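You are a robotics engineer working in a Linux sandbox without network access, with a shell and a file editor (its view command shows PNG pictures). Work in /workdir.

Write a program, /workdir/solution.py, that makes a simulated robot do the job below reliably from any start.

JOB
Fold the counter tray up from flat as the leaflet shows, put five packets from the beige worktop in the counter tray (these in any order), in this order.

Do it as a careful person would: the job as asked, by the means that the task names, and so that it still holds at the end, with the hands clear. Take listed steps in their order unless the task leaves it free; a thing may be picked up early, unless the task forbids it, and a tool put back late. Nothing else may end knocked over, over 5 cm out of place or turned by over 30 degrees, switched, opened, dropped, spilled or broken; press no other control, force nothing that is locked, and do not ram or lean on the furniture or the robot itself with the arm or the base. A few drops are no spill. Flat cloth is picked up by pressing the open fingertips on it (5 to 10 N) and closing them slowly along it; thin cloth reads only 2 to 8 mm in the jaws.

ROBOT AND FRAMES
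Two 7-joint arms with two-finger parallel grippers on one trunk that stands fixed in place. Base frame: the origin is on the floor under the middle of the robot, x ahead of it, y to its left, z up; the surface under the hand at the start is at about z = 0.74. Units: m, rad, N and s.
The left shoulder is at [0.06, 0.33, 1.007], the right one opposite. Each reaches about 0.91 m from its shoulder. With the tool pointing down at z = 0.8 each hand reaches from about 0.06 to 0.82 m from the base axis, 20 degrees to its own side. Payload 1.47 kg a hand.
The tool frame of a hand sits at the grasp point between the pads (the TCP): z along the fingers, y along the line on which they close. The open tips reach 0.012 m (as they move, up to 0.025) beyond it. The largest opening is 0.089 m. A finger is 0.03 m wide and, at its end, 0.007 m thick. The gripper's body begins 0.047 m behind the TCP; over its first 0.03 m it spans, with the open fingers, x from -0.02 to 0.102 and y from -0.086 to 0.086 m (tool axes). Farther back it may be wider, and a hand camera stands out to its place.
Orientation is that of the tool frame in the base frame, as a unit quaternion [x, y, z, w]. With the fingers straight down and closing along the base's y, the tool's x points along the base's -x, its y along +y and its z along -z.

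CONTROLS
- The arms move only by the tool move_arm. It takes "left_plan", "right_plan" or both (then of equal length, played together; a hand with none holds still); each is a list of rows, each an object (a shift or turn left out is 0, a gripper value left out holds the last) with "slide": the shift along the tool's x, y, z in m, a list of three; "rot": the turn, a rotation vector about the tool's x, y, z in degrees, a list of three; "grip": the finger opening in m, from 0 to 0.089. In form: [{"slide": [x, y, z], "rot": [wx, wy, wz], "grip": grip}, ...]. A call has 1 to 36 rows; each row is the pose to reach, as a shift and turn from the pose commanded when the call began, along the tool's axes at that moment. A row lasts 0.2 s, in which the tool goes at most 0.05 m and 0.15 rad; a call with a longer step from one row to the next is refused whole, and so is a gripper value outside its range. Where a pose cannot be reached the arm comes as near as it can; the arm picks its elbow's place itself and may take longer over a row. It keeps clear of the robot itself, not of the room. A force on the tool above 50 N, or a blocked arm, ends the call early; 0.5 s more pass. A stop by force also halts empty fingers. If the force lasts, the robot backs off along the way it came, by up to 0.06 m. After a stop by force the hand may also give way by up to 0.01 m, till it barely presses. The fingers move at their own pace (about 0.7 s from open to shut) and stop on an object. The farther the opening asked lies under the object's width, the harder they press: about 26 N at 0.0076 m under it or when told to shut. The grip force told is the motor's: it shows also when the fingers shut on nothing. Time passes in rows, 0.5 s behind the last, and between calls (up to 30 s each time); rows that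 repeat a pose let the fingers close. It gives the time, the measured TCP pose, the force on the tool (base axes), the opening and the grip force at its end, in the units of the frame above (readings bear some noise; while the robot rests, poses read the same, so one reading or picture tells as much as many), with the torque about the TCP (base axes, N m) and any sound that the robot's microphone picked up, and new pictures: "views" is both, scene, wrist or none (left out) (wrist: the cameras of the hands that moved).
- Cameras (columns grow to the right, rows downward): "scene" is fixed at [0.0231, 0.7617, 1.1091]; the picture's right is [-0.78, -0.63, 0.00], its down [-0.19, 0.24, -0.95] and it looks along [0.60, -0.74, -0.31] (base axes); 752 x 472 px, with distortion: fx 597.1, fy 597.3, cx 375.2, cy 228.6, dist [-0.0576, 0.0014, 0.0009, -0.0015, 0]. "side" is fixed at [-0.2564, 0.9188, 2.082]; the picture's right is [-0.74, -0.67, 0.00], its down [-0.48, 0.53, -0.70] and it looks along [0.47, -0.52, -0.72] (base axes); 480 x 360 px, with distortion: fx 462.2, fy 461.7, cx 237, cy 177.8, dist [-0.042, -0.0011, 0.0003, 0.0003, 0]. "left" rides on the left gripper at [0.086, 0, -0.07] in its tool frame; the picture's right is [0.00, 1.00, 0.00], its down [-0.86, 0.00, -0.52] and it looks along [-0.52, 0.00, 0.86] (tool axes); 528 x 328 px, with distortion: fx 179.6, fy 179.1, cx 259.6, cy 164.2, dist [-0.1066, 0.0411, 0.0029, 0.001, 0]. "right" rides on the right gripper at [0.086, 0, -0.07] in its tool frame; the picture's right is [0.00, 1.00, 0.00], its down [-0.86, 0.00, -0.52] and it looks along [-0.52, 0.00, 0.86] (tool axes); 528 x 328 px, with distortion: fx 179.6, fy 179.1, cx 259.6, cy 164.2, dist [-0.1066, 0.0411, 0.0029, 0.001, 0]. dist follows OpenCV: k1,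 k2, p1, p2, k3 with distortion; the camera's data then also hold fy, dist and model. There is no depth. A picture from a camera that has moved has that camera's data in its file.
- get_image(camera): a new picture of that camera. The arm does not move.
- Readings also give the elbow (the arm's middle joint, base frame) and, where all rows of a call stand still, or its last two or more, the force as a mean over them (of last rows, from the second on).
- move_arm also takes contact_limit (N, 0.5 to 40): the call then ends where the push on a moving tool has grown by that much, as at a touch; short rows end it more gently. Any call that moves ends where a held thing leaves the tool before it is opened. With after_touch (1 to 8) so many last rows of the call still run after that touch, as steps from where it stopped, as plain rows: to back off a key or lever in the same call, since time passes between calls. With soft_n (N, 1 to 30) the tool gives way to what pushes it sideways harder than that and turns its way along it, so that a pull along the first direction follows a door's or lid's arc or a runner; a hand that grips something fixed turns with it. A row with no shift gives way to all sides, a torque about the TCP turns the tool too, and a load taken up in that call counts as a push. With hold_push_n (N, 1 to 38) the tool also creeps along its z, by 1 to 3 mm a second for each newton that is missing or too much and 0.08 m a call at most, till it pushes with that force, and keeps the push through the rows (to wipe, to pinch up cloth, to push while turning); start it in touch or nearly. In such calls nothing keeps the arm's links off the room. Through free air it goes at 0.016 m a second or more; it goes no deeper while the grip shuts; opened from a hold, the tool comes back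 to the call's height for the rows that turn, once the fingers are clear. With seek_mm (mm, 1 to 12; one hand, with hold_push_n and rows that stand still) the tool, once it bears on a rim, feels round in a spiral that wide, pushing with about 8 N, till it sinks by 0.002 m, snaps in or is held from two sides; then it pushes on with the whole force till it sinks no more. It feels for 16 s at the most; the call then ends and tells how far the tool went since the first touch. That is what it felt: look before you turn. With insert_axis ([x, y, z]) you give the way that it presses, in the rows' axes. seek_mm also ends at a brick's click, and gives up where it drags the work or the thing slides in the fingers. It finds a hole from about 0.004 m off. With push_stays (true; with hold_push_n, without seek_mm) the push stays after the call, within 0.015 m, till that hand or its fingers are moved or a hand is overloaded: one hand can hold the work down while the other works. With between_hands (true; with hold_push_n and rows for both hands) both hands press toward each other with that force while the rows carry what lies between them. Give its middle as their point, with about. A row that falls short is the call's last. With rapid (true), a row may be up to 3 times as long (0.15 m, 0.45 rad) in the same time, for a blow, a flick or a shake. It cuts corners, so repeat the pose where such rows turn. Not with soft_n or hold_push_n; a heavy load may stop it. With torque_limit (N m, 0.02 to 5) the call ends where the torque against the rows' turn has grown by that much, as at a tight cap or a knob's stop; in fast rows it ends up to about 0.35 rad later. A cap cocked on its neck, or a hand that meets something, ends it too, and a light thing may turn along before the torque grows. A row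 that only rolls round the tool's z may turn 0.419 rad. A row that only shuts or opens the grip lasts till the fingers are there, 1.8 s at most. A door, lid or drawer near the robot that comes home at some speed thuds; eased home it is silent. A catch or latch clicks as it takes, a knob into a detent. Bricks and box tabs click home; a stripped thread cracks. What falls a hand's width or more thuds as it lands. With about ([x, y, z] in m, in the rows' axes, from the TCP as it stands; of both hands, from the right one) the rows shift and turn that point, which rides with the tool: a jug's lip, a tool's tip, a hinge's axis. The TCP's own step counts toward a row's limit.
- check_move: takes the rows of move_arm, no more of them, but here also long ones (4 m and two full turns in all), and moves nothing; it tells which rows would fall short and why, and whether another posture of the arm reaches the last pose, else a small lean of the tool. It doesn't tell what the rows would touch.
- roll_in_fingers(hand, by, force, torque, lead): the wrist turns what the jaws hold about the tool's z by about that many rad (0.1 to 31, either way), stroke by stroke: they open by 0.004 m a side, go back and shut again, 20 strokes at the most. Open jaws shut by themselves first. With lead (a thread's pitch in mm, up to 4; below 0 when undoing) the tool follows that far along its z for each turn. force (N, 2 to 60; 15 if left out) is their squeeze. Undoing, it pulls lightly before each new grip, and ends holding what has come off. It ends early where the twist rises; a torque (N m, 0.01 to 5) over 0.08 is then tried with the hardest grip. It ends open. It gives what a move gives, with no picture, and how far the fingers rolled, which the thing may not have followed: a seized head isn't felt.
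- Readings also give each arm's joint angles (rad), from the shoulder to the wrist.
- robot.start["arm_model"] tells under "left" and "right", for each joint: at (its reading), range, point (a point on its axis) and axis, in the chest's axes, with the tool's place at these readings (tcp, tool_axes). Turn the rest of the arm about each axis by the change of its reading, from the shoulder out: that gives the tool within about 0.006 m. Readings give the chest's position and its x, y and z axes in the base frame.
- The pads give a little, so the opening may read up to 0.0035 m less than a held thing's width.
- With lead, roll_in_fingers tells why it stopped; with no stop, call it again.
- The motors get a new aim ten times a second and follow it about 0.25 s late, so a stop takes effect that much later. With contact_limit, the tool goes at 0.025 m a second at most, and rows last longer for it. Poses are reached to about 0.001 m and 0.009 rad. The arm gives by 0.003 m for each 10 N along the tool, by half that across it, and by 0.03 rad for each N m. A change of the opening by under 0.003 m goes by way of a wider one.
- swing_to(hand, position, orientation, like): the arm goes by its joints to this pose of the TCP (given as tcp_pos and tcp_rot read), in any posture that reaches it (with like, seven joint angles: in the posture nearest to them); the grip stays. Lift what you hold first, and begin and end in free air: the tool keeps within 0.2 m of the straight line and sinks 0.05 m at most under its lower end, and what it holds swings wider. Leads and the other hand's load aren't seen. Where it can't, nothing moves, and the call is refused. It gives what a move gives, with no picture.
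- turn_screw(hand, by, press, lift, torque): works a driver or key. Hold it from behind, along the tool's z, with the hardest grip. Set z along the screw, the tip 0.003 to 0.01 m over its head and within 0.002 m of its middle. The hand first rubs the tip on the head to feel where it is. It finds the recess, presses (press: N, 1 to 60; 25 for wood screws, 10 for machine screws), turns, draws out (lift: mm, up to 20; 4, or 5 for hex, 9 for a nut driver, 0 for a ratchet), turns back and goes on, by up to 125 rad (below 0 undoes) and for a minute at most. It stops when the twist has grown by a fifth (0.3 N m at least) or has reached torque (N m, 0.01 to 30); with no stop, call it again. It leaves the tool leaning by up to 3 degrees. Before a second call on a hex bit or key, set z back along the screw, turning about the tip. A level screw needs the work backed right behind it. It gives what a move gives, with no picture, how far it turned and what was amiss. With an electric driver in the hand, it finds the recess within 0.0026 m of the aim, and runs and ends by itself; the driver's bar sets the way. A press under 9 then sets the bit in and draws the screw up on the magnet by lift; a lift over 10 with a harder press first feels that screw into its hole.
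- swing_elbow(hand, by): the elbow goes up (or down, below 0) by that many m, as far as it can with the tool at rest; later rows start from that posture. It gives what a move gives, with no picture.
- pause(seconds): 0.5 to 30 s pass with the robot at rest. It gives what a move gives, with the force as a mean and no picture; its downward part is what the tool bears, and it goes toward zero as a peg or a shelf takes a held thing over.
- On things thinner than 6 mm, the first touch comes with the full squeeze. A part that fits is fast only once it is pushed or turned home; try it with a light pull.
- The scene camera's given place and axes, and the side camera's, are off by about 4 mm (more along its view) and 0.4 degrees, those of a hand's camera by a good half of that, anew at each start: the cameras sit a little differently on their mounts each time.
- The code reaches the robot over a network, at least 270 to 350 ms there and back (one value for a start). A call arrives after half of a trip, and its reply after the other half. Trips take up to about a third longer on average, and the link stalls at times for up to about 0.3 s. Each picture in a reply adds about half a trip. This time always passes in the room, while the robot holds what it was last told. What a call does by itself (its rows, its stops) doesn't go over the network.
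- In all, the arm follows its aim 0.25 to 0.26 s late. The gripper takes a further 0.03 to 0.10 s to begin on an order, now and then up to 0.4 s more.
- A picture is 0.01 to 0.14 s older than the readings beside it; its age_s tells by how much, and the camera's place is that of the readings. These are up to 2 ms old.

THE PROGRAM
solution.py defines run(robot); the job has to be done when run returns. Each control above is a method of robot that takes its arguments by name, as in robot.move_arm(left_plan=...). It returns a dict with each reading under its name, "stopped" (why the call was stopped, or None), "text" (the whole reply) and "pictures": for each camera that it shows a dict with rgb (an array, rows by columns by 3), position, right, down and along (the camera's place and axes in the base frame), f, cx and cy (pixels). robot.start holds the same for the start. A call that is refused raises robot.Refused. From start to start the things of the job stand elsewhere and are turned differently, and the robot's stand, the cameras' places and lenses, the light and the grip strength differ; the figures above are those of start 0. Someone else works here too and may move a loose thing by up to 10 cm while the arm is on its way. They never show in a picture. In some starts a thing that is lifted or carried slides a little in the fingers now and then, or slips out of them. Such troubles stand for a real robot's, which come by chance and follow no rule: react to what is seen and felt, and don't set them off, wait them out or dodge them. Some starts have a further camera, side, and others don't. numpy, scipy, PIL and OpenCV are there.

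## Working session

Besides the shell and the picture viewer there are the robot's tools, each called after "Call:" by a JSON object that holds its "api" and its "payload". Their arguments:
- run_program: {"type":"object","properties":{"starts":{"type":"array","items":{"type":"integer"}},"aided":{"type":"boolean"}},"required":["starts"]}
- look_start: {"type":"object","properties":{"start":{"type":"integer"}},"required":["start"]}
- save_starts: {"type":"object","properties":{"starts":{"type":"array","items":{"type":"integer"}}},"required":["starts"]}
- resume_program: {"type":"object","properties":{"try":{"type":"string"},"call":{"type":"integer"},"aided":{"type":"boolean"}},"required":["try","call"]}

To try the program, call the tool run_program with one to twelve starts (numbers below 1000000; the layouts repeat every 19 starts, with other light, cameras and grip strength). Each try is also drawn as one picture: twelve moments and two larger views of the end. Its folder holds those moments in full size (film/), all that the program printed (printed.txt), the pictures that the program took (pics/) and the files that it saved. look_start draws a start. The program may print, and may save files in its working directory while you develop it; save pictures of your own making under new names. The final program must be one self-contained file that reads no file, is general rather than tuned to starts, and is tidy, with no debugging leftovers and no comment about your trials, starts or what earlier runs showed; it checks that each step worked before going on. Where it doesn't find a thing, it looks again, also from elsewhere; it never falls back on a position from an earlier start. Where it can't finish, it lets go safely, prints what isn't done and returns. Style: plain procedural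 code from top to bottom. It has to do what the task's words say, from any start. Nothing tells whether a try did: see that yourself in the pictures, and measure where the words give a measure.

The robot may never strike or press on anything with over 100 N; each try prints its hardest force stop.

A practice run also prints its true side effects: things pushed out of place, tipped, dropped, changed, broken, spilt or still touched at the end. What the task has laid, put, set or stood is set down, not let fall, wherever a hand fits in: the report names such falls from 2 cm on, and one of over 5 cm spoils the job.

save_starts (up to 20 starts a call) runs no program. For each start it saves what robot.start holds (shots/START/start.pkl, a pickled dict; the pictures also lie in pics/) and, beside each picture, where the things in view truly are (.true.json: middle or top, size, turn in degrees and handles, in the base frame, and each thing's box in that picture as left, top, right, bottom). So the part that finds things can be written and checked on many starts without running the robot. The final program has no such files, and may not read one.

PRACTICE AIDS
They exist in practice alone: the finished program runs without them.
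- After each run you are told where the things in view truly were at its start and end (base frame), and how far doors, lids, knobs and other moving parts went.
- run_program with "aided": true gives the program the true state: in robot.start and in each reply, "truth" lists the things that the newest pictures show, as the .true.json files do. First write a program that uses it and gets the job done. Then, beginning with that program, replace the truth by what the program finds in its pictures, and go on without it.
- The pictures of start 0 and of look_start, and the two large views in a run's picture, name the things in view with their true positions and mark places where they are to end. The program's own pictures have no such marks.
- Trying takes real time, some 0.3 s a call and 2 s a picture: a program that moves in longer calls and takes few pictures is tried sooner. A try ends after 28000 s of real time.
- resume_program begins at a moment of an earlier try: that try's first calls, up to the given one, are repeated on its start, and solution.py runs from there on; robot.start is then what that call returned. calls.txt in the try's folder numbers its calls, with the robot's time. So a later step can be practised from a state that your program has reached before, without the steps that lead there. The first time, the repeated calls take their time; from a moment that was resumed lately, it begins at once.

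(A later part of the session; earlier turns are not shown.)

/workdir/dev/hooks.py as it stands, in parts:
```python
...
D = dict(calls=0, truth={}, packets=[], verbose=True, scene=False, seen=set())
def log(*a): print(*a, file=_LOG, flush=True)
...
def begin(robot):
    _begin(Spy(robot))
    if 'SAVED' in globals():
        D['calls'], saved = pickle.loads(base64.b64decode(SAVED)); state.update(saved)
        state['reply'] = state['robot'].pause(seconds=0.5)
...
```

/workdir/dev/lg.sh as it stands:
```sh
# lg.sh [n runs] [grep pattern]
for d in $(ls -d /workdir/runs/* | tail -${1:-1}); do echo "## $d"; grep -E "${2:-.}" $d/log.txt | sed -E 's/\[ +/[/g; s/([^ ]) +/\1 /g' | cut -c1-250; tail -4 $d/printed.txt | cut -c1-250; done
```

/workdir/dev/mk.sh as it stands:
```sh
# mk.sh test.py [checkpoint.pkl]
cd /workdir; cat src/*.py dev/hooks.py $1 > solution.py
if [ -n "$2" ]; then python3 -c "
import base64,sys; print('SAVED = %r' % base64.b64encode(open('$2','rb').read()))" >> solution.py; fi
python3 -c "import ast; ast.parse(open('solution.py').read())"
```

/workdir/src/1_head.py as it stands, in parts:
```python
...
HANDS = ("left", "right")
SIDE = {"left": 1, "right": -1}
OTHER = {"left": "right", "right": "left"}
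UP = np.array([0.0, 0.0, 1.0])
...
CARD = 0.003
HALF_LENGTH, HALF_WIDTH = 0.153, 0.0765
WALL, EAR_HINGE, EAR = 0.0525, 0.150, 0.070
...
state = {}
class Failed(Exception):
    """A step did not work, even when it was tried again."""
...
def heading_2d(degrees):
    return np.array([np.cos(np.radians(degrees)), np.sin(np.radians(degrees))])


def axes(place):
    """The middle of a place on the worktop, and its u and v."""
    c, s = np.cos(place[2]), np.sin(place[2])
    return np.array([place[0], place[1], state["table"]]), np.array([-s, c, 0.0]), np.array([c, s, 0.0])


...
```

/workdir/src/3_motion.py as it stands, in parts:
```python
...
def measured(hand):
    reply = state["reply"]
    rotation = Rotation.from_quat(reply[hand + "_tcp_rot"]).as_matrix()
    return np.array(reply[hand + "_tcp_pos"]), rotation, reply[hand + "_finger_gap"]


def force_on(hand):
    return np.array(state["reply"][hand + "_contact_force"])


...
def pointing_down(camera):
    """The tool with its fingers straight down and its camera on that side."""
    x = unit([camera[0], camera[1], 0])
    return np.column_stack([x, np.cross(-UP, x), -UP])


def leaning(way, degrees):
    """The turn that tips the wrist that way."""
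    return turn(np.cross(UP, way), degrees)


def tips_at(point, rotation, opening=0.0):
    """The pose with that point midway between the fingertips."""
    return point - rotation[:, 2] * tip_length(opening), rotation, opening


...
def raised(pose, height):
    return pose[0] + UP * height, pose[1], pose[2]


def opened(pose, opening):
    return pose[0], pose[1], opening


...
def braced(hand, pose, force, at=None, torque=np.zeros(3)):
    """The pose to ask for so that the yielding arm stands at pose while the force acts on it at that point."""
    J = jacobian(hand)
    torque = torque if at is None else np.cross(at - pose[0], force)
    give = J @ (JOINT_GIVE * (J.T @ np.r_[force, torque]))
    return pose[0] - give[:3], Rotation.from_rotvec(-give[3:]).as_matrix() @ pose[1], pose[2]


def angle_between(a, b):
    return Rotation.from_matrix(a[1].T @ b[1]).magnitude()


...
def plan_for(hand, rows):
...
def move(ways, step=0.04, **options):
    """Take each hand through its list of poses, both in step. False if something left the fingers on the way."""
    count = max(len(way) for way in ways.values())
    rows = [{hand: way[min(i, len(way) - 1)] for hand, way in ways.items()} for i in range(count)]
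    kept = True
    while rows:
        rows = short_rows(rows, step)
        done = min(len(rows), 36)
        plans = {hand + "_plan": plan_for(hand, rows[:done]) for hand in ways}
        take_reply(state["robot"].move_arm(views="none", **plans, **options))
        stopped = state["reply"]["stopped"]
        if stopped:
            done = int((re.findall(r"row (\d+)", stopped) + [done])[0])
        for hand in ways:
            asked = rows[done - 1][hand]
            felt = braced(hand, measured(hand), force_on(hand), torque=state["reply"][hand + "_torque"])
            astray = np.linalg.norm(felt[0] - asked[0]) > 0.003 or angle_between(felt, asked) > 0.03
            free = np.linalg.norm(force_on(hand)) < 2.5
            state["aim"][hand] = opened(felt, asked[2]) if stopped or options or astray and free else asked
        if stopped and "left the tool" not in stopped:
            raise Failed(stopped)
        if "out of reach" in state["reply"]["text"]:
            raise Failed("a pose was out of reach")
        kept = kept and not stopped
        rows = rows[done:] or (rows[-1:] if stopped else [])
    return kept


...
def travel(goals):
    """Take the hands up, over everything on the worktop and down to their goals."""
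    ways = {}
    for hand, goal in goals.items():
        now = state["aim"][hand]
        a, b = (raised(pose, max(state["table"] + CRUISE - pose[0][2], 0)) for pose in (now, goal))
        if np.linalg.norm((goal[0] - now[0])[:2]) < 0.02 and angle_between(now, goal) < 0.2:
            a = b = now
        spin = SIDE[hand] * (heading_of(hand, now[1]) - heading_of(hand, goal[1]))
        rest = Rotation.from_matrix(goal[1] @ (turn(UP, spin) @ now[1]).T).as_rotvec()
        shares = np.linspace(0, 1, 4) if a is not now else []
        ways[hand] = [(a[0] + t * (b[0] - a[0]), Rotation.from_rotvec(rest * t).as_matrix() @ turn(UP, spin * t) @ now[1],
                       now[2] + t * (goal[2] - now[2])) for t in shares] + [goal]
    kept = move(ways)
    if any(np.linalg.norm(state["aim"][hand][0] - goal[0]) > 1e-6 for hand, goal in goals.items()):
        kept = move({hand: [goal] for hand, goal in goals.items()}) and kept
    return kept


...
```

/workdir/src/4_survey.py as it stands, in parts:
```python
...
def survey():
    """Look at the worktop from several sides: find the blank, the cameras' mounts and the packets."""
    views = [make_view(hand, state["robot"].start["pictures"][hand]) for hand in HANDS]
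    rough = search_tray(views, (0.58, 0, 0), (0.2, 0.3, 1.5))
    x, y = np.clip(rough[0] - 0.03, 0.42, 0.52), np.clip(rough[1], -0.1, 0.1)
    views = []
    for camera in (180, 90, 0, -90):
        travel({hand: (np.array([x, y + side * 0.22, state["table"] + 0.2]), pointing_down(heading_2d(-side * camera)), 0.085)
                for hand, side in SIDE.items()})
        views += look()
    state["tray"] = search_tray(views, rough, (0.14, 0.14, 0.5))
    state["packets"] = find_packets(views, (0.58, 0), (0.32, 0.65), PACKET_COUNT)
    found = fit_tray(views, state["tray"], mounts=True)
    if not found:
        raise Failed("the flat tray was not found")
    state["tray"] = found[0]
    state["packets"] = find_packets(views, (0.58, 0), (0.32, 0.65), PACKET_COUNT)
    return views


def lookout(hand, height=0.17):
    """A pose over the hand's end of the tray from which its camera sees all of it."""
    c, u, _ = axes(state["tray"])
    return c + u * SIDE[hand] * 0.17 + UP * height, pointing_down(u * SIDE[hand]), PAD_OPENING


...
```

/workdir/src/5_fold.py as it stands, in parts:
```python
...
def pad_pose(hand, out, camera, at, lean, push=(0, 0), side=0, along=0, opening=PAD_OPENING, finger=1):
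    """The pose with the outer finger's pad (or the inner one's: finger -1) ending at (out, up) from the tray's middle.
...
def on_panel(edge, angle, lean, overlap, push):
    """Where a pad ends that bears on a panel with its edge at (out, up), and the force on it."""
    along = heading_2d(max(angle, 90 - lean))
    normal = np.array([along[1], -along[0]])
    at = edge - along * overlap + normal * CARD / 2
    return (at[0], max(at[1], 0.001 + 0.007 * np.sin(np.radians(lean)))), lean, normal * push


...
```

```bash
cd /workdir; sh dev/lg.sh | sed -E 's/F -?0 -?0 -?0//g' | grep -vE "hold_tray:[89]"
```

```text
## /workdir/runs/042_start10
  confirmed err [-0.4 1.6 -0.1] share 0.93 sd [0.6 0.4 0.2]
   41 hold_tray:10 r e[2.7 4.8 10.5] f[0 -4 25] g0 W 12 16 | L E 0 0  | R E 0 0 
  confirmed err [-0.4 1.5 -0.1] share 0.93 sd [0.6 0.4 0.2]
   45 fold_wall:14 l e[-0. -0.9 1.1] f[0 0 0] g56 | r e f[0 -5 26] g0 W 12 16 | L E 0 0  | R E 0 0 
   48 fold_wall:16 l e[-2.2 12.1 15.1] f[-2 10 16] g58 | r e f[1 -7 26] g0 W 144 16 | L E -20 0  | R E -20 -0 
   51 fold_wall:18 l e[-0. -0. -0.5] f[0 -1 0] g56 | r e f[2 -6 28] g0 W 93 16 | L E -35 0  | R E -35 -0 
  located 55 [504 -17 15] err [-0.1 -1.2 0.2] share 0.91 sd [0.3 0.3 0.1] wall1=92 ear11=-36 ear1-1=-35 || W 93 16 | L E -35 0  | R E -35 -0 
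  confirmed err [-0.3 -1.9 0.4] share 0.94 sd [0.6 0.3 0.2]
   63 hold_tray:10 l e[-4.7 8.2 12.6] f[2 0 28] g0 W 93 16 | L E -35 -0  | R E -35 -0 
  confirmed err [0.2 -1.8 0.4] share 0.94 sd [0.6 0.3 0.2]
   67 fold_wall:14 l e f[1 4 25] g0 | r e[-0.8 -1.4 -0.8] f[1 0 0] g56 W 93 16 | L E -35 -0  | R E -35 -0 
   70 fold_wall:16 l e f[1 6 25] g0 | r e[3.6 -2.8 7. ] f[4 -6 12] g57 W 93 139 | L E -35 -8  | R E -35 -8 
   73 fold_wall:18 l e f[2 4 26] g0 | r e[-1.7 -1.8 0.6] f[1 1 0] g56 W 93 84 | L E -34 -0  | R E -35 -0 
  located 77 [496 -15 15] err [0.7 -1.1 0.4] share 0.93 sd [0.2 0.3 0.1] wall-1=83 ear-11=-2 ear-1-1=-2 || W 93 84 | L E -34 -0  | R E -34 -0 
== walls call 77 t=176
  confirmed err [-0.6 0.3 -0. ] share 0.99 sd [0.5 0.3 0.2]
   85 hold_tray:10 r e[3.3 8.5 12.1] f[-1 -1 26] g0 W 93 84 | L E -34 -0  | R E -34 -0 
  confirmed err [-0.9 1.1 -0.1] share 0.96 sd [0.5 0.3 0.2]
   89 fold_ears:17 l e[-1.8 -1. -0.2] f[1 -1 0] g0 | r e f[0 -1 26] g0 W 88 84 | L E 152 -0  | R E -34 -0 
   92 fold_ears:19 l e[-0.8 -0.1 -0.7] f[0 0 0] g0 | r e f[0 0 25] g0 W 88 84 | L E 89 -0  | R E -34 -0 
   95 fold_ears:17 l e[-1.1 -1.2 -0.3] f[1 -1 0] g0 | r e f[0 1 24] g0 W 88 84 | L E 89 152  | R E -34 -0 
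   98 fold_ears:19 l e[-1. -0.6 -0.4] f[-1 0 1] g0 | r e f[-1 0 24] g0 W 88 80 | L E 89 90  | R E -34 -0 
  located 102 [486 -20 15] err [-0.4 -1.1 0.1] share 0.77 sd [0.3 0.3 0.1] || W 88 80 | L E 89 89  | R E -34 -0 
  confirmed err [3. -0.8 -0.6] share 0.70 sd [0.7 0.4 0.2]
   110 hold_tray:10 l e[-5.3 2.2 7.4] f[2 -3 26] g0 W 88 80 | L E 89 89  | R E -34 -0 
  confirmed err [3.3 0. -0.5] share 0.73 sd [0.7 0.4 0.2]
   114 fold_ears:17 l e f[1 -3 24] g0 | r e[1.5 -0.3 0.1] f[0 -1 0] g0 W 88 80 | L E 89 89  | R E 153 -0 
   117 fold_ears:19 l e f[1 -2 26] g0 | r e[0.4 -0.6 -0.2] f[-1 -1 0] g0 W 87 80 | L E 89 89  | R E 89 -0 
   120 fold_ears:17 l e f[0 -3 25] g0 | r e[2. 0.1 -0.1] f[1 0 0] g0 W 87 81 | L E 89 89  | R E 89 152 
   123 fold_ears:19 l e f[1 -2 25] g0 | r e[1.1 0.7 -0.7] f[0 0 0] g0 W 87 81 | L E 89 89  | R E 89 89 
  located 127 [483 -17 15] err [-0.3 -0.1 0.3] share 0.79 sd [0.3 0.3 0.1] || W 87 81 | L E 89 89  | R E 89 89 
== ears call 127 t=273
  confirmed err [0.4 -0.7 0.3] share 0.79 sd [0.2 0.3 0.1]
   132 pry:14 l e[-0.4 0.1 -0.2] f[0 0 0] g56 | r e[0.5 0.2 -1. ] f[1 -1 0] g56 W 87 81 | L E 89 89  | R E 89 89 
  felt {'r': np.float64(-1.0), 'l': np.float64(-0.5)}
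   138 pry:16 l e[7.4 -0. -1.1] f[13 0 2] g59 | r e[-11.2 1.6 2.7] f[-15 1 3] g59 W 87 81 | L E 89 89  | R E 89 89 
   140 pry:17 l e[4.7 -0.3 0.7] f[11 -1 7] g59 | r e[-8.7 1.5 3.9] f[-13 0 8] g59 W 87 81 | L E 89 89 F -0 13 34 | R E 89 89 F -0 13 31
   142 pry:18 l e[0.4 0.3 -1.1] f[1 1 0] g56 | r e[0.6 -0. 0.1] f[0 0 0] g56 W 87 81 | L E 89 89 F -0 1 14 | R E 89 89 F -0 1 12
  located 145 [482 -19 15] err [-0.3 -0.9 0.3] share 0.89 sd [0.3 0.3 0.1] inner1=5 inner-1=18 || W 87 81 | L E 89 89 F -0 1 14 | R E 89 89 F -0 1 12
== ends pried call 145 t=296
  confirmed err [0.9 -0. 0.7] share 0.74 sd [0.9 0.5 0.3]
   153 hold_tray:10 r e[0.8 8. 11.3] f[-3 -1 27] g0 W 87 81 | L E 89 89 F -0 1 14 | R E 89 89 F 0 1 12
  confirmed err [1.9 0.2 0.9] share 0.72 sd [0.8 0.5 0.3]
   157 roll_end:16 l e[-0.2 -0.8 0.2] f[0 0 0] g56 | r e f[-1 -1 26] g0 W 87 81 | L E 89 89 F 0 1 14 | R E 89 89 F 0 1 12
   160 roll_end:17 l e[-0.1 -0.7 1.2] f[1 1 3] g57 | r e f[-1 -1 26] g0 W 87 81 | L E 93 95 F 90 56 34 | R E 89 89 F 0 1 12
   162 roll_end:18 l e[-1.3 -1. 1.1] f[-1 -1 3] g0 | r e f[-3 -1 27] g0 W 87 81 | L E 89 92 F 88 63 31 | R E 89 89 F 0 1 12
   164 roll_end:19 l e[-1.2 -0.8 0.7] f[-2 -1 3] g56 | r e f[-2 -2 26] g0 W 87 81 | L E 89 88 F 80 70 31 | R E 89 89 F 0 1 12
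   166 roll_end:20 l e[0.3 -1.3 -0.1] f[1 -1 0] g43 | r e f[-2 0 26] g0 W 87 81 | L E 90 90 F 88 97 43 | R E 89 89 F 0 1 12
   168 roll_end:21 l e[0.3 -0.4 1.3] f[3 0 3] g11 | r e f[-2 -1 25] g0 W 87 81 | L E 90 90 F 90 79 100 | R E 89 89 F 0 1 12
      heard click, click
   170 roll_end:23 l e[0.8 -0.4 1. ] f[4 1 5] g10 | r e f[-1 0 25] g0 W 87 81 | L E 90 90 F 90 80 100 | R E 89 89 F 0 1 12
   172 roll_end:24 l e[0.6 -1.5 0.3] f[-1 0 0] g30 | r e f[-2 0 25] g0 W 87 81 | L E 90 90 F 90 80 99 | R E 89 89 F 0 1 12
   174 roll_end:27 l e[-0.2 -0.4 0.4] f[0 0 0] g0 | r e f[-1 0 26] g0 W 87 81 | L E 90 90 F 90 80 99 | R E 89 89 F 0 1 12
   176 roll_end:29 l e[-0.3 -0.7 2.2] f[2 -1 7] g0 | r e f[-1 -1 25] g0 W 87 81 | L E 90 90 F 90 81 98 | R E 89 89 F 0 1 12
   178 roll_end:29 l e[-1. -0.5 6.1] f[4 -4 15] g0 | r e f[-2 0 24] g0 W 87 81 | L E 90 91 F 90 84 96 | R E 89 89 F 0 1 12
   180 roll_end:29 l e[-1.1 -0.5 9. ] f[7 -6 22] g0 | r e f[-2 0 25] g0 W 87 81 | L E 91 91 F 91 90 89 | R E 89 89 F 0 1 12
  located 184 [481 -19 14] err [2.2 0. -0. ] share 0.77 sd [0.4 0.4 0.1] || W 87 81 | L E 90 90 F 89 92 87 | R E 89 89 F 0 1 12
== left call 184 t=362
  confirmed err [3.5 -2.3 -0.2] share 0.87 sd [0.7 0.4 0.2]
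   192 hold_tray:10 l e[-1.9 2. 5. ] f[4 -2 23] g0 W 87 85 | L E 90 90 F 90 92 87 | R E 89 89 F 0 1 12
  confirmed err [4.1 -2.2 -0.2] share 0.86 sd [0.7 0.4 0.2]
   197 roll_end:16 l e f[4 -3 26] g0 | r e[-0.6 -1.1 0.8] f[0 0 0] g56 W 87 85 | L E 90 90 F 90 92 87 | R E 89 89 F 0 1 12
   200 roll_end:17 l e f[3 -2 26] g0 | r e[0.8 0.2 2.4] f[0 0 4] g56 W 87 85 | L E 90 90 F 90 92 87 | R E 89 90 F 90 62 30
   202 roll_end:18 l e f[3 -3 25] g0 | r e[-0.2 -0.2 1.8] f[0 0 2] g0 W 87 85 | L E 90 90 F 90 92 87 | R E 89 89 F 87 69 26
   204 roll_end:19 l e f[3 -3 25] g0 | r e[-0.3 -0.1 1.6] f[2 0 2] g57 W 87 85 | L E 90 90 F 90 92 87 | R E 89 89 F 74 80 26
   206 roll_end:20 l e f[3 -3 25] g0 | r e[0.2 -1. 0.9] f[2 0 0] g40 W 87 85 | L E 90 90 F 90 92 87 | R E 90 90 F 88 97 48
      STOP 207 stopped in row 5 (right hand): the held thing left the tool; the commanded pose is now the measured one
      STOP 208 stopped in row 1 (right hand): the held thing left the tool; the commanded pose is now the measured one
   210 roll_end:21 l e f[0 -2 24] g0 | r e[0.2 -1.6 -2.7] f[0 -1 -4] g10 W 87 85 | L E 90 90 F 90 92 87 | R E 90 90 F 90 71 109
   212 roll_end:23 l e f[0 -2 24] g0 | r e[0.5 -0.2 -1.6] f[-2 -1 0] g9 W 87 85 | L E 90 90 F 90 92 87 | R E 90 90 F 90 72 109
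   214 roll_end:24 l e f[0 -2 25] g0 | r e[2.3 0.4 -1.1] f[0 0 0] g30 W 87 85 | L E 90 90 F 90 92 87 | R E 90 90 F 90 74 105
   216 roll_end:27 l e f[1 -3 24] g0 | r e[1.3 -0. -0.5] f[0 0 0] g0 W 87 85 | L E 90 90 F 90 92 87 | R E 90 90 F 90 74 104
      heard click, click
   218 roll_end:29 l e f[0 -3 24] g0 | r e[1.3 0.7 2.4] f[-1 -2 6] g0 W 87 85 | L E 90 90 F 90 92 87 | R E 90 90 F 90 81 98
   220 roll_end:29 l e f[0 -1 24] g0 | r e[1.8 0.9 6.2] f[-1 -5 13] g0 W 87 85 | L E 90 90 F 90 92 87 | R E 90 90 F 90 81 98
   222 roll_end:29 l e f[1 -2 26] g0 | r e[2.5 1.1 9.4] f[1 -9 20] g0 W 87 85 | L E 90 90 F 90 92 87 | R E 90 90 F 90 88 91
  located 227 [485 -20 14] err [4.5 1. 0.3] share 0.75 sd [0.4 0.3 0.2] || W 87 85 | L E 90 90 F 90 92 87 | R E 90 90 F 89 88 91
== right call 227 t=431
```

```bash
cd /workdir; cat > dev/t3.py <<'E'
def check(ways):
    plans = {h + '_plan': plan_for(h, [{h: p} for p in w]) for h, w in ways.items()}
    r = state['robot'].check_move(**plans); t = r['text']
    if D.get('first', 3): D['first'] = D.get('first', 3) - 1; log(t[:600])
    import re
    return ''.join('%s%s' % (n, 'G' if 'other arm' in w else 'S' if 'stretch' in w else 'J' if 'joint' in w else 'B') for n, w in re.findall(r'row (\d+): ([^;]*);', t)) or '-'
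def run(robot):
    begin(robot); D['verbose'] = False
    state['tray'] = np.array([0.5, 0, 0.1])
    travel({hand: lookout(hand) for hand in HANDS})
    for x in (0.46, 0.53, 0.60):
      for y in (-0.08, 0.0, 0.08, 0.16):
        row = []
        for yaw in (0, 7, 14, 21, 28):
            state['tray'] = np.array([x, y, np.radians(yaw)]); c, u, v = axes(state['tray'])
            ways = {}
            for h in HANDS:
                out = v * SIDE[h]; cam = u * SIDE[h]
                P = lambda a, lean, up=0: pad_pose(h, out, cam, WALL * heading_2d(a) + (HALF_WIDTH, up), lean, (0, 0), 6)
                ways[h] = [lookout(h), P(0, 4.5, 0.09), P(0, 4.5), P(14, -3), P(28, 0), P(42, 9)]
            res = [check(ways)]
            for side, h in ((1, 'left'), (-1, 'right')):
                o = OTHER[h]; end = u * SIDE[o]
                H = tips_at(c + end * 0.035 + UP * 0.008, leaning(end, 22) @ pointing_down(end))
                def W(a):
                    edge = (HALF_WIDTH, CARD / 2) + WALL * heading_2d(a)
                    return pad_pose(h, v * side, u * SIDE[h], *on_panel(edge, a, 14, 0.013, 0), np.interp(a, (25, 90), (0, 16)), 0.018)
                res.append(check({o: [lookout(o)] + [H] * 6, h: [lookout(h), lookout(h), raised(W(12), 0.1), W(12), W(45), W(90), W(150)]}))
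            row.append('%2d:%-22s' % (yaw, ' '.join(res)))
        log(x, y, *row)
E
sh dev/mk.sh dev/t3.py
```

```text
(no output)
```

Call:
{"api": "run_program", "payload": {"starts": [10], "aided": true}}

```text
start 10: the program ran to its end; ended at 70 s after 182 calls; force stops 0; side effects: none; picture: runs/043_start10/film.png
truly, at the start (base frame, m): counter tray middle [0.509, -0.016, 0.741], turned 104.0 degrees; packet middle [0.417, 0.362, 0.76], turned -96.0 degrees; counter tray inside top [0.505, -0.016, 0.743], turned 104.0 degrees; packet middle [0.512, 0.327, 0.76], turned -85.0 degrees; packet middle [0.624, -0.371, 0.76], turned -84.0 degrees; packet middle [0.706, 0.231, 0.76], turned -80.0 degrees; packet middle [0.433, -0.336, 0.76], turned -100.0 degrees; counter tray right inner wall middle [0.453, 0.217, 0.741], turned to 0.0 degrees (shut 90.0, open 0.0); counter tray right wall top middle [0.46, 0.188, 0.741], turned to 0.0 degrees (shut 90.0, open 0.0); counter tray right outer wall middle [0.467, 0.159, 0.741], turned to 0.0 degrees (shut 90.0, open 0.0); counter tray right front ear middle [0.565, 0.187, 0.741], turned to 0.0 degrees (shut 90.0, open 0.0); counter tray left back ear middle [0.453, -0.219, 0.741], turned to 0.0 degrees (shut 90.0, open 0.0); counter tray left outer wall middle [0.551, -0.191, 0.741], turned to 0.0 degrees (shut 90.0, open 0.0); counter tray right back ear middle [0.367, 0.14, 0.741], turned to 0.0 degrees (shut 90.0, open 0.0); counter tray back wall middle [0.409, -0.04, 0.741], turned to 0.0 degrees (shut 90.0, open 0.0); counter tray left wall top middle [0.558, -0.22, 0.741], turned to 0.0 degrees (shut 90.0, open 0.0)
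truly, at the end (base frame, m): counter tray middle [0.509, -0.016, 0.741], turned 104.0 degrees; packet middle [0.417, 0.362, 0.76], turned -96.0 degrees; counter tray inside top [0.505, -0.016, 0.743], turned 104.0 degrees; packet middle [0.512, 0.327, 0.76], turned -85.0 degrees; packet middle [0.624, -0.371, 0.76], turned -84.0 degrees; packet middle [0.706, 0.231, 0.76], turned -80.0 degrees; packet middle [0.433, -0.336, 0.76], turned -100.0 degrees; counter tray right outer wall middle [0.467, 0.159, 0.741], turned to 0.0 degrees (shut 90.0, open 0.0); counter tray right wall top middle [0.46, 0.188, 0.741], turned to 0.0 degrees (shut 90.0, open 0.0); counter tray left outer wall middle [0.551, -0.191, 0.741], turned to 0.0 degrees (shut 90.0, open 0.0); counter tray right inner wall middle [0.453, 0.217, 0.741], turned to 0.0 degrees (shut 90.0, open 0.0); counter tray left wall top middle [0.558, -0.22, 0.741], turned to 0.0 degrees (shut 90.0, open 0.0); counter tray left back ear middle [0.453, -0.219, 0.741], turned to 0.0 degrees (shut 90.0, open 0.0); counter tray right front ear middle [0.565, 0.187, 0.741], turned to 0.0 degrees (shut 90.0, open 0.0); counter tray left inner wall middle [0.565, -0.248, 0.741], turned to 0.0 degrees (shut 90.0, open 0.0); counter tray right back ear middle [0.367, 0.14, 0.741], turned to 0.0 degrees (shut 90.0, open 0.0)
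truly, parts that move: counter tray right inner wall turns from 90 (shut) to 0 (open) degrees: 0 at the start, 0 to 0 on the way, 0 at the end; counter tray right wall top turns from 90 (shut) to 0 (open) degrees: 0 at the start, 0 to 0 on the way, 0 at the end; counter tray right outer wall turns from 90 (shut) to 0 (open) degrees: 0 at the start, 0 to 0 on the way, 0 at the end; counter tray right front ear turns from 90 (shut) to 0 (open) degrees: 0 at the start, 0 to 0 on the way, 0 at the end; counter tray left back ear turns from 90 (shut) to 0 (open) degrees: 0 at the start, 0 to 0 on the way, 0 at the end; counter tray left outer wall turns from 90 (shut) to 0 (open) degrees: 0 at the start, 0 to 0 on the way, 0 at the end; counter tray right back ear turns from 90 (shut) to 0 (open) degrees: 0 at the start, 0 to 0 on the way, 0 at the end; counter tray back wall turns from 90 (shut) to 0 (open) degrees: 0 at the start, 0 to 0 on the way, 0 at the end
```

```bash
cd /workdir; sh dev/lg.sh
```

```text
## /workdir/runs/043_start10
every row is in reach
every row is in reach
every row is in reach
0.46 -0.08 0:- - - 7:- - - 14:- - - 21:- - - 28:- - - 
0.46 0.0 0:- - - 7:- - - 14:- - - 21:- - - 28:- - - 
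0.46 0.08 0:- - - 7:- - - 14:- - - 21:- - - 28:- - - 
0.46 0.16 0:- - - 7:- - - 14:- - - 21:- - - 28:- - - 
0.53 -0.08 0:- 3S - 7:- 3S - 14:- 3S - 21:- - - 28:- - - 
0.53 0.0 0:- - - 7:- - - 14:- - - 21:- - - 28:- - - 
0.53 0.08 0:- - - 7:- - - 14:- - - 21:- - - 28:- - - 
0.53 0.16 0:- - - 7:- - - 14:- - - 21:- - - 28:- - - 
0.6 -0.08 0:2S 3S - 7:2S 3S - 14:2S 3S - 21:2S 3S - 28:- 3S - 
0.6 0.0 0:2S 3S - 7:- 3S - 14:- 3S - 21:- 3S - 28:- - - 
0.6 0.08 0:- 3S - 7:- 3S - 14:- 3S - 21:- - - 28:- - - 
0.6 0.16 0:- 3S - 7:- - - 14:- - - 21:- - - 28:- - - 
```

```bash
cd /workdir; cat > dev/t3.py <<'E'
def check(ways):
    try:
        move(ways, 0.048); return '-'
    except Failed:
        t = state['reply']['text']
        m = re.findall(r'row (\d+): ([^;]*); short by ([0-9.]+)', t)
        return ''.join('%s%.0f' % ('G' if 'other arm' in w else 'S' if 'stretch' in w else 'J' if 'joint' in w else 'B', float(d) * 1000) for n, w, d in m) or '?'
def run(robot):
    begin(robot); D['verbose'] = False
    state['table'] = 0.79
    state['tray'] = np.array([0.5, 0, 0.1])
    travel({hand: lookout(hand) for hand in HANDS})
    for x in (0.48, 0.57):
      for y in (-0.06, 0.04, 0.14):
        row = []
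        for yaw in (0, 8, 16):
            state['tray'] = np.array([x, y, np.radians(yaw)]); c, u, v = axes(state['tray'])
            home = lambda: check({h: [lookout(h, 0.06)] for h in HANDS})
            home(); res = []
            P = lambda h, a, lean, side: pad_pose(h, v * SIDE[h], u * SIDE[h], WALL * heading_2d(a) + (HALF_WIDTH, 0), lean, (0, 0), side)
            for side in (14, 10, 6):
                res.append(check({h: [P(h, 14, -3, side), P(h, 28, 0, side)] for h in HANDS}))
                if res[-1] != '-': break
            res = [','.join(res)]
            for side, h in ((1, 'left'), (-1, 'right')):
                home()
                o = OTHER[h]; end = u * SIDE[o]
                H = tips_at(c + end * 0.035 + UP * 0.008, leaning(end, 22) @ pointing_down(end))
                def W(a):
                    edge = (HALF_WIDTH, CARD / 2) + WALL * heading_2d(a)
                    return pad_pose(h, v * side, u * SIDE[h], *on_panel(edge, a, 14, 0.013, 0), np.interp(a, (25, 90), (0, 16)), 0.018)
                res.append(check({o: [H], h: [W(12)]}) + ',' + check({h: [W(45), W(90), W(150)]}))
            home()
            row.append('%2d: %-30s' % (yaw, ' '.join(res)))
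        log('X', x, y, *row)
E
sh dev/mk.sh dev/t3.py
```

```text
(no output)
```

Call:
{"api": "run_program", "payload": {"starts": [18], "aided": true}}

```text
start 18: the program crashed; ended at 4 s after 1 calls; force stops 0; side effects: none; picture: runs/044_start18/film.png
truly, at the start (base frame, m): counter tray middle [0.645, 0.074, 0.741], turned -81.0 degrees; packet middle [0.513, -0.34, 0.76], turned -123.0 degrees; counter tray inside top [0.649, 0.074, 0.743], turned -81.0 degrees; packet middle [0.79, -0.3, 0.76], turned -54.0 degrees; packet middle [0.625, 0.406, 0.76], turned -96.0 degrees; packet middle [0.821, 0.397, 0.76], turned -79.0 degrees; packet middle [0.477, 0.433, 0.76], turned -96.0 degrees; counter tray right front ear middle [0.572, -0.124, 0.741], turned to 0.0 degrees (shut 90.0, open 0.0); counter tray front wall middle [0.543, 0.058, 0.741], turned to 0.0 degrees (shut 90.0, open 0.0); counter tray right outer wall middle [0.672, -0.104, 0.741], turned to 0.0 degrees (shut 90.0, open 0.0); counter tray right wall top middle [0.677, -0.134, 0.741], turned to 0.0 degrees (shut 90.0, open 0.0); counter tray right inner wall middle [0.681, -0.163, 0.741], turned to 0.0 degrees (shut 90.0, open 0.0); counter tray right back ear middle [0.773, -0.093, 0.741], turned to 0.0 degrees (shut 90.0, open 0.0); counter tray left front ear middle [0.516, 0.24, 0.741], turned to 0.0 degrees (shut 90.0, open 0.0); counter tray back wall middle [0.747, 0.09, 0.741], turned to 0.0 degrees (shut 90.0, open 0.0)
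truly, at the end (base frame, m): counter tray middle [0.645, 0.074, 0.741], turned -81.0 degrees; packet middle [0.513, -0.34, 0.76], turned -123.0 degrees; counter tray inside top [0.649, 0.074, 0.743], turned -81.0 degrees; packet middle [0.79, -0.3, 0.76], turned -54.0 degrees; packet middle [0.625, 0.406, 0.76], turned -96.0 degrees; packet middle [0.821, 0.397, 0.76], turned -79.0 degrees; packet middle [0.477, 0.433, 0.76], turned -96.0 degrees; counter tray right front ear middle [0.572, -0.124, 0.741], turned to 0.0 degrees (shut 90.0, open 0.0); counter tray front wall middle [0.543, 0.058, 0.741], turned to 0.0 degrees (shut 90.0, open 0.0); counter tray right outer wall middle [0.672, -0.104, 0.741], turned to 0.0 degrees (shut 90.0, open 0.0); counter tray right wall top middle [0.677, -0.134, 0.741], turned to 0.0 degrees (shut 90.0, open 0.0); counter tray right inner wall middle [0.681, -0.163, 0.741], turned to 0.0 degrees (shut 90.0, open 0.0); counter tray left front ear middle [0.516, 0.24, 0.741], turned to 0.0 degrees (shut 90.0, open 0.0); counter tray left inner wall middle [0.608, 0.31, 0.741], turned to 0.0 degrees (shut 90.0, open 0.0); counter tray right back ear middle [0.773, -0.093, 0.741], turned to 0.0 degrees (shut 90.0, open 0.0); counter tray left wall top middle [0.613, 0.281, 0.741], turned to 0.0 degrees (shut 90.0, open 0.0)
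truly, parts that move: counter tray right front ear turns from 90 (shut) to 0 (open) degrees: 0 at the start, 0 to 0 on the way, 0 at the end; counter tray front wall turns from 90 (shut) to 0 (open) degrees: 0 at the start, 0 to 0 on the way, 0 at the end; counter tray right outer wall turns from 90 (shut) to 0 (open) degrees: 0 at the start, 0 to 0 on the way, 0 at the end; counter tray right wall top turns from 90 (shut) to 0 (open) degrees: 0 at the start, 0 to 0 on the way, 0 at the end; counter tray right inner wall turns from 90 (shut) to 0 (open) degrees: 0 at the start, 0 to 0 on the way, 0 at the end; counter tray right back ear turns from 90 (shut) to 0 (open) degrees: 0 at the start, 0 to 0 on the way, 0 at the end; counter tray left front ear turns from 90 (shut) to 0 (open) degrees: 0 at the start, 0 to 0 on the way, 0 at the end; counter tray back wall turns from 90 (shut) to 0 (open) degrees: 0 at the start, 0 to 0 on the way, 0 at the end
Traceback (most recent call last):
  File "solution.py", line 850, in run
    travel({hand: lookout(hand) for hand in HANDS})
    ~~~~~~^^^^^^^^^^^^^^^^^^^^^^^^^^^^^^^^^^^^^^^^^
  File "solution.py", line 502, in travel
    kept = move(ways)
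  File "solution.py", line 803, in move
    try: return _move(ways, step, **options)
                ~~~~~^^^^^^^^^^^^^^^^^^^^^^^
  File "solution.py", line 473, in move
    raise Failed("a pose was out of reach")
<run_path>.Failed: a pose was out of reach
```

```bash
cd /workdir; sh dev/lg.sh 1 "^X"; grep REACH runs/044*/log.txt | head -5
```

```text
## /workdir/runs/044_start18
                ~~~~~^^^^^^^^^^^^^^^^^^^^^^^
  File "solution.py", line 473, in move
    raise Failed("a pose was out of reach")
<run_path>.Failed: a pose was out of reach
      REACH left hand out of reach, approached as far as the arm can: row 14 (row 14: joint 2, 7 at its end (1 is at the shoulder); short by 0.01 m and 0.087 rad)
```

```bash
cd /workdir; python3 - <<'E'
p='/workdir/src/3_motion.py'; s=open(p).read()
s=s.replace('''        for hand in ways:
            asked = rows[done - 1][hand]
            felt = braced(hand, measured(hand), force_on(hand), torque=state["reply"][hand + "_torque"])
            astray = np.linalg.norm(felt[0] - asked[0]) > 0.003 or angle_between(felt, asked) > 0.03
            free = np.linalg.norm(force_on(hand)) < 2.5
            state["aim"][hand] = opened(felt, asked[2]) if stopped or options or astray and free else asked
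        if stopped and "left the tool" not in stopped:
            raise Failed(stopped)
        if "out of reach" in state["reply"]["text"]:
            raise Failed("a pose was out of reach")
''','''        misses = []
        for hand in ways:
            asked = rows[done - 1][hand]
            felt = braced(hand, measured(hand), force_on(hand), torque=state["reply"][hand + "_torque"])
            misses.append(max(np.linalg.norm(felt[0] - asked[0]), angle_between(felt, asked) / 10))
            astray = misses[-1] > 0.003 and np.linalg.norm(force_on(hand)) < 2.5
            state["aim"][hand] = opened(felt, asked[2]) if stopped or options or astray else asked
        if stopped and "left the tool" not in stopped:
            raise Failed(stopped)
        if done == len(rows) and max(misses) > 0.01 and "out of reach" in state["reply"]["text"]:
            raise Failed("a pose was out of reach")
''')
s=s.replace('''        now = state["aim"][hand]
        a, b =''','''        now = opened(measured(hand), state["aim"][hand][2])
        a, b =''')
open(p,'w').write(s)
p='/workdir/src/4_survey.py'; s=open(p).read()
s=s.replace("(180, 90, 0, -90)","(150, 75, 0, -90)")
open(p,'w').write(s)
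p='/workdir/dev/t3.py'; s=open(p).read()
s=s.replace('''        move(ways, 0.048); return '-'
    except Failed:
        t''','''        move(ways, 0.048)
    except Failed: pass
    if 'out of reach' not in state['reply']['text']: return '-'
    else:
        t''')
open(p,'w').write(s)
E
sh dev/mk.sh dev/t3.py
```

```text
(no output)
```

Call:
{"api": "run_program", "payload": {"starts": [18], "aided": true}}

```text
start 18: the program ran to its end; ended at 393 s after 200 calls; force stops 0; side effects: none; picture: runs/045_start18/film.png
truly, at the start (base frame, m): counter tray middle [0.645, 0.074, 0.741], turned -81.0 degrees; packet middle [0.513, -0.34, 0.76], turned -123.0 degrees; counter tray inside top [0.649, 0.074, 0.743], turned -81.0 degrees; packet middle [0.79, -0.3, 0.76], turned -54.0 degrees; packet middle [0.625, 0.406, 0.76], turned -96.0 degrees; packet middle [0.821, 0.397, 0.76], turned -79.0 degrees; packet middle [0.477, 0.433, 0.76], turned -96.0 degrees; counter tray right front ear middle [0.572, -0.124, 0.741], turned to 0.0 degrees (shut 90.0, open 0.0); counter tray front wall middle [0.543, 0.058, 0.741], turned to 0.0 degrees (shut 90.0, open 0.0); counter tray right outer wall middle [0.672, -0.104, 0.741], turned to 0.0 degrees (shut 90.0, open 0.0); counter tray right wall top middle [0.677, -0.134, 0.741], turned to 0.0 degrees (shut 90.0, open 0.0); counter tray right inner wall middle [0.681, -0.163, 0.741], turned to 0.0 degrees (shut 90.0, open 0.0); counter tray right back ear middle [0.773, -0.093, 0.741], turned to 0.0 degrees (shut 90.0, open 0.0); counter tray left front ear middle [0.516, 0.24, 0.741], turned to 0.0 degrees (shut 90.0, open 0.0); counter tray back wall middle [0.747, 0.09, 0.741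], turned to 0.0 degrees (shut 90.0, open 0.0)
truly, at the end (base frame, m): counter tray middle [0.645, 0.074, 0.741], turned -81.0 degrees; packet middle [0.513, -0.34, 0.76], turned -123.0 degrees; counter tray inside top [0.649, 0.074, 0.743], turned -81.0 degrees; packet middle [0.79, -0.3, 0.76], turned -54.0 degrees; packet middle [0.625, 0.406, 0.76], turned -96.0 degrees; packet middle [0.821, 0.397, 0.76], turned -79.0 degrees; packet middle [0.477, 0.433, 0.76], turned -96.0 degrees; counter tray left front ear middle [0.516, 0.24, 0.741], turned to 0.0 degrees (shut 90.0, open 0.0); counter tray left inner wall middle [0.608, 0.31, 0.741], turned to 0.0 degrees (shut 90.0, open 0.0); counter tray right outer wall middle [0.672, -0.104, 0.741], turned to 0.0 degrees (shut 90.0, open 0.0); counter tray left wall top middle [0.613, 0.281, 0.741], turned to 0.0 degrees (shut 90.0, open 0.0); counter tray right front ear middle [0.572, -0.124, 0.741], turned to 0.0 degrees (shut 90.0, open 0.0); counter tray front wall middle [0.543, 0.058, 0.741], turned to 0.0 degrees (shut 90.0, open 0.0); counter tray left outer wall middle [0.617, 0.252, 0.741], turned to 0.0 degrees (shut 90.0, open 0.0); counter tray right wall top middle [0.677, -0.134, 0.741], turned to 0.0 degrees (shut 90.0, open 0.0); counter tray right inner wall middle [0.681, -0.163, 0.741], turned to 0.0 degrees (shut 90.0, open 0.0)
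truly, parts that move: counter tray right front ear turns from 90 (shut) to 0 (open) degrees: 0 at the start, 0 to 0 on the way, 0 at the end; counter tray front wall turns from 90 (shut) to 0 (open) degrees: 0 at the start, 0 to 0 on the way, 0 at the end; counter tray right outer wall turns from 90 (shut) to 0 (open) degrees: 0 at the start, 0 to 0 on the way, 0 at the end; counter tray right wall top turns from 90 (shut) to 0 (open) degrees: 0 at the start, 0 to 0 on the way, 0 at the end; counter tray right inner wall turns from 90 (shut) to 0 (open) degrees: 0 at the start, 0 to 0 on the way, 0 at the end; counter tray right back ear turns from 90 (shut) to 0 (open) degrees: 0 at the start, 0 to 0 on the way, 0 at the end; counter tray left front ear turns from 90 (shut) to 0 (open) degrees: 0 at the start, 0 to 0 on the way, 0 at the end; counter tray back wall turns from 90 (shut) to 0 (open) degrees: 0 at the start, 0 to 0 on the way, 0 at the end
```

```bash
cd /workdir; sh dev/lg.sh 1 "^X"; grep REACH runs/045*/log.txt | head -5
```

```text
## /workdir/runs/045_start18
X 0.48 -0.06 0: -,-,- -,- -,- 8: -,-,- -,- -,- 16: -,-,- -,- -,- 
X 0.48 0.04 0: -,-,- -,- -,- 8: -,-,- -,- -,- 16: -,-,- -,- -,- 
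X 0.48 0.14 0: -,-,- -,- -,- 8: -,-,- -,- -,- 16: -,-,- -,- -,- 
X 0.57 -0.06 0: -,-,- S46,S36 -,- 8: -,-,- S32,S25 -,- 16: -,-,- S17,- -,- 
X 0.57 0.04 0: -,-,- S9,- -,- 8: -,-,- -,- -,- 16: -,-,- -,- -,- 
X 0.57 0.14 0: -,-,- -,- -,- 8: -,-,- -,- -,- 16: -,-,- -,- -,- 
      REACH left hand out of reach, approached as far as the arm can: row 14 (row 14: joint 2, 7 at its end (1 is at the shoulder); short by 0.01 m and 0.087 rad)
      REACH left hand out of reach, approached as far as the arm can: row 4 (row 4: the arm is stretched; short by 0.046 m and 0.052 rad)
      REACH left hand out of reach, approached as far as the arm can: row 1 (row 1: the arm is stretched; short by 0.036 m and 0.105 rad)
      REACH left hand out of reach, approached as far as the arm can: row 4 (row 4: the arm is stretched; short by 0.032 m and 0.035 rad)
      REACH left hand out of reach, approached as far as the arm can: row 1 (row 1: the arm is stretched; short by 0.025 m and 0.07 rad)
```

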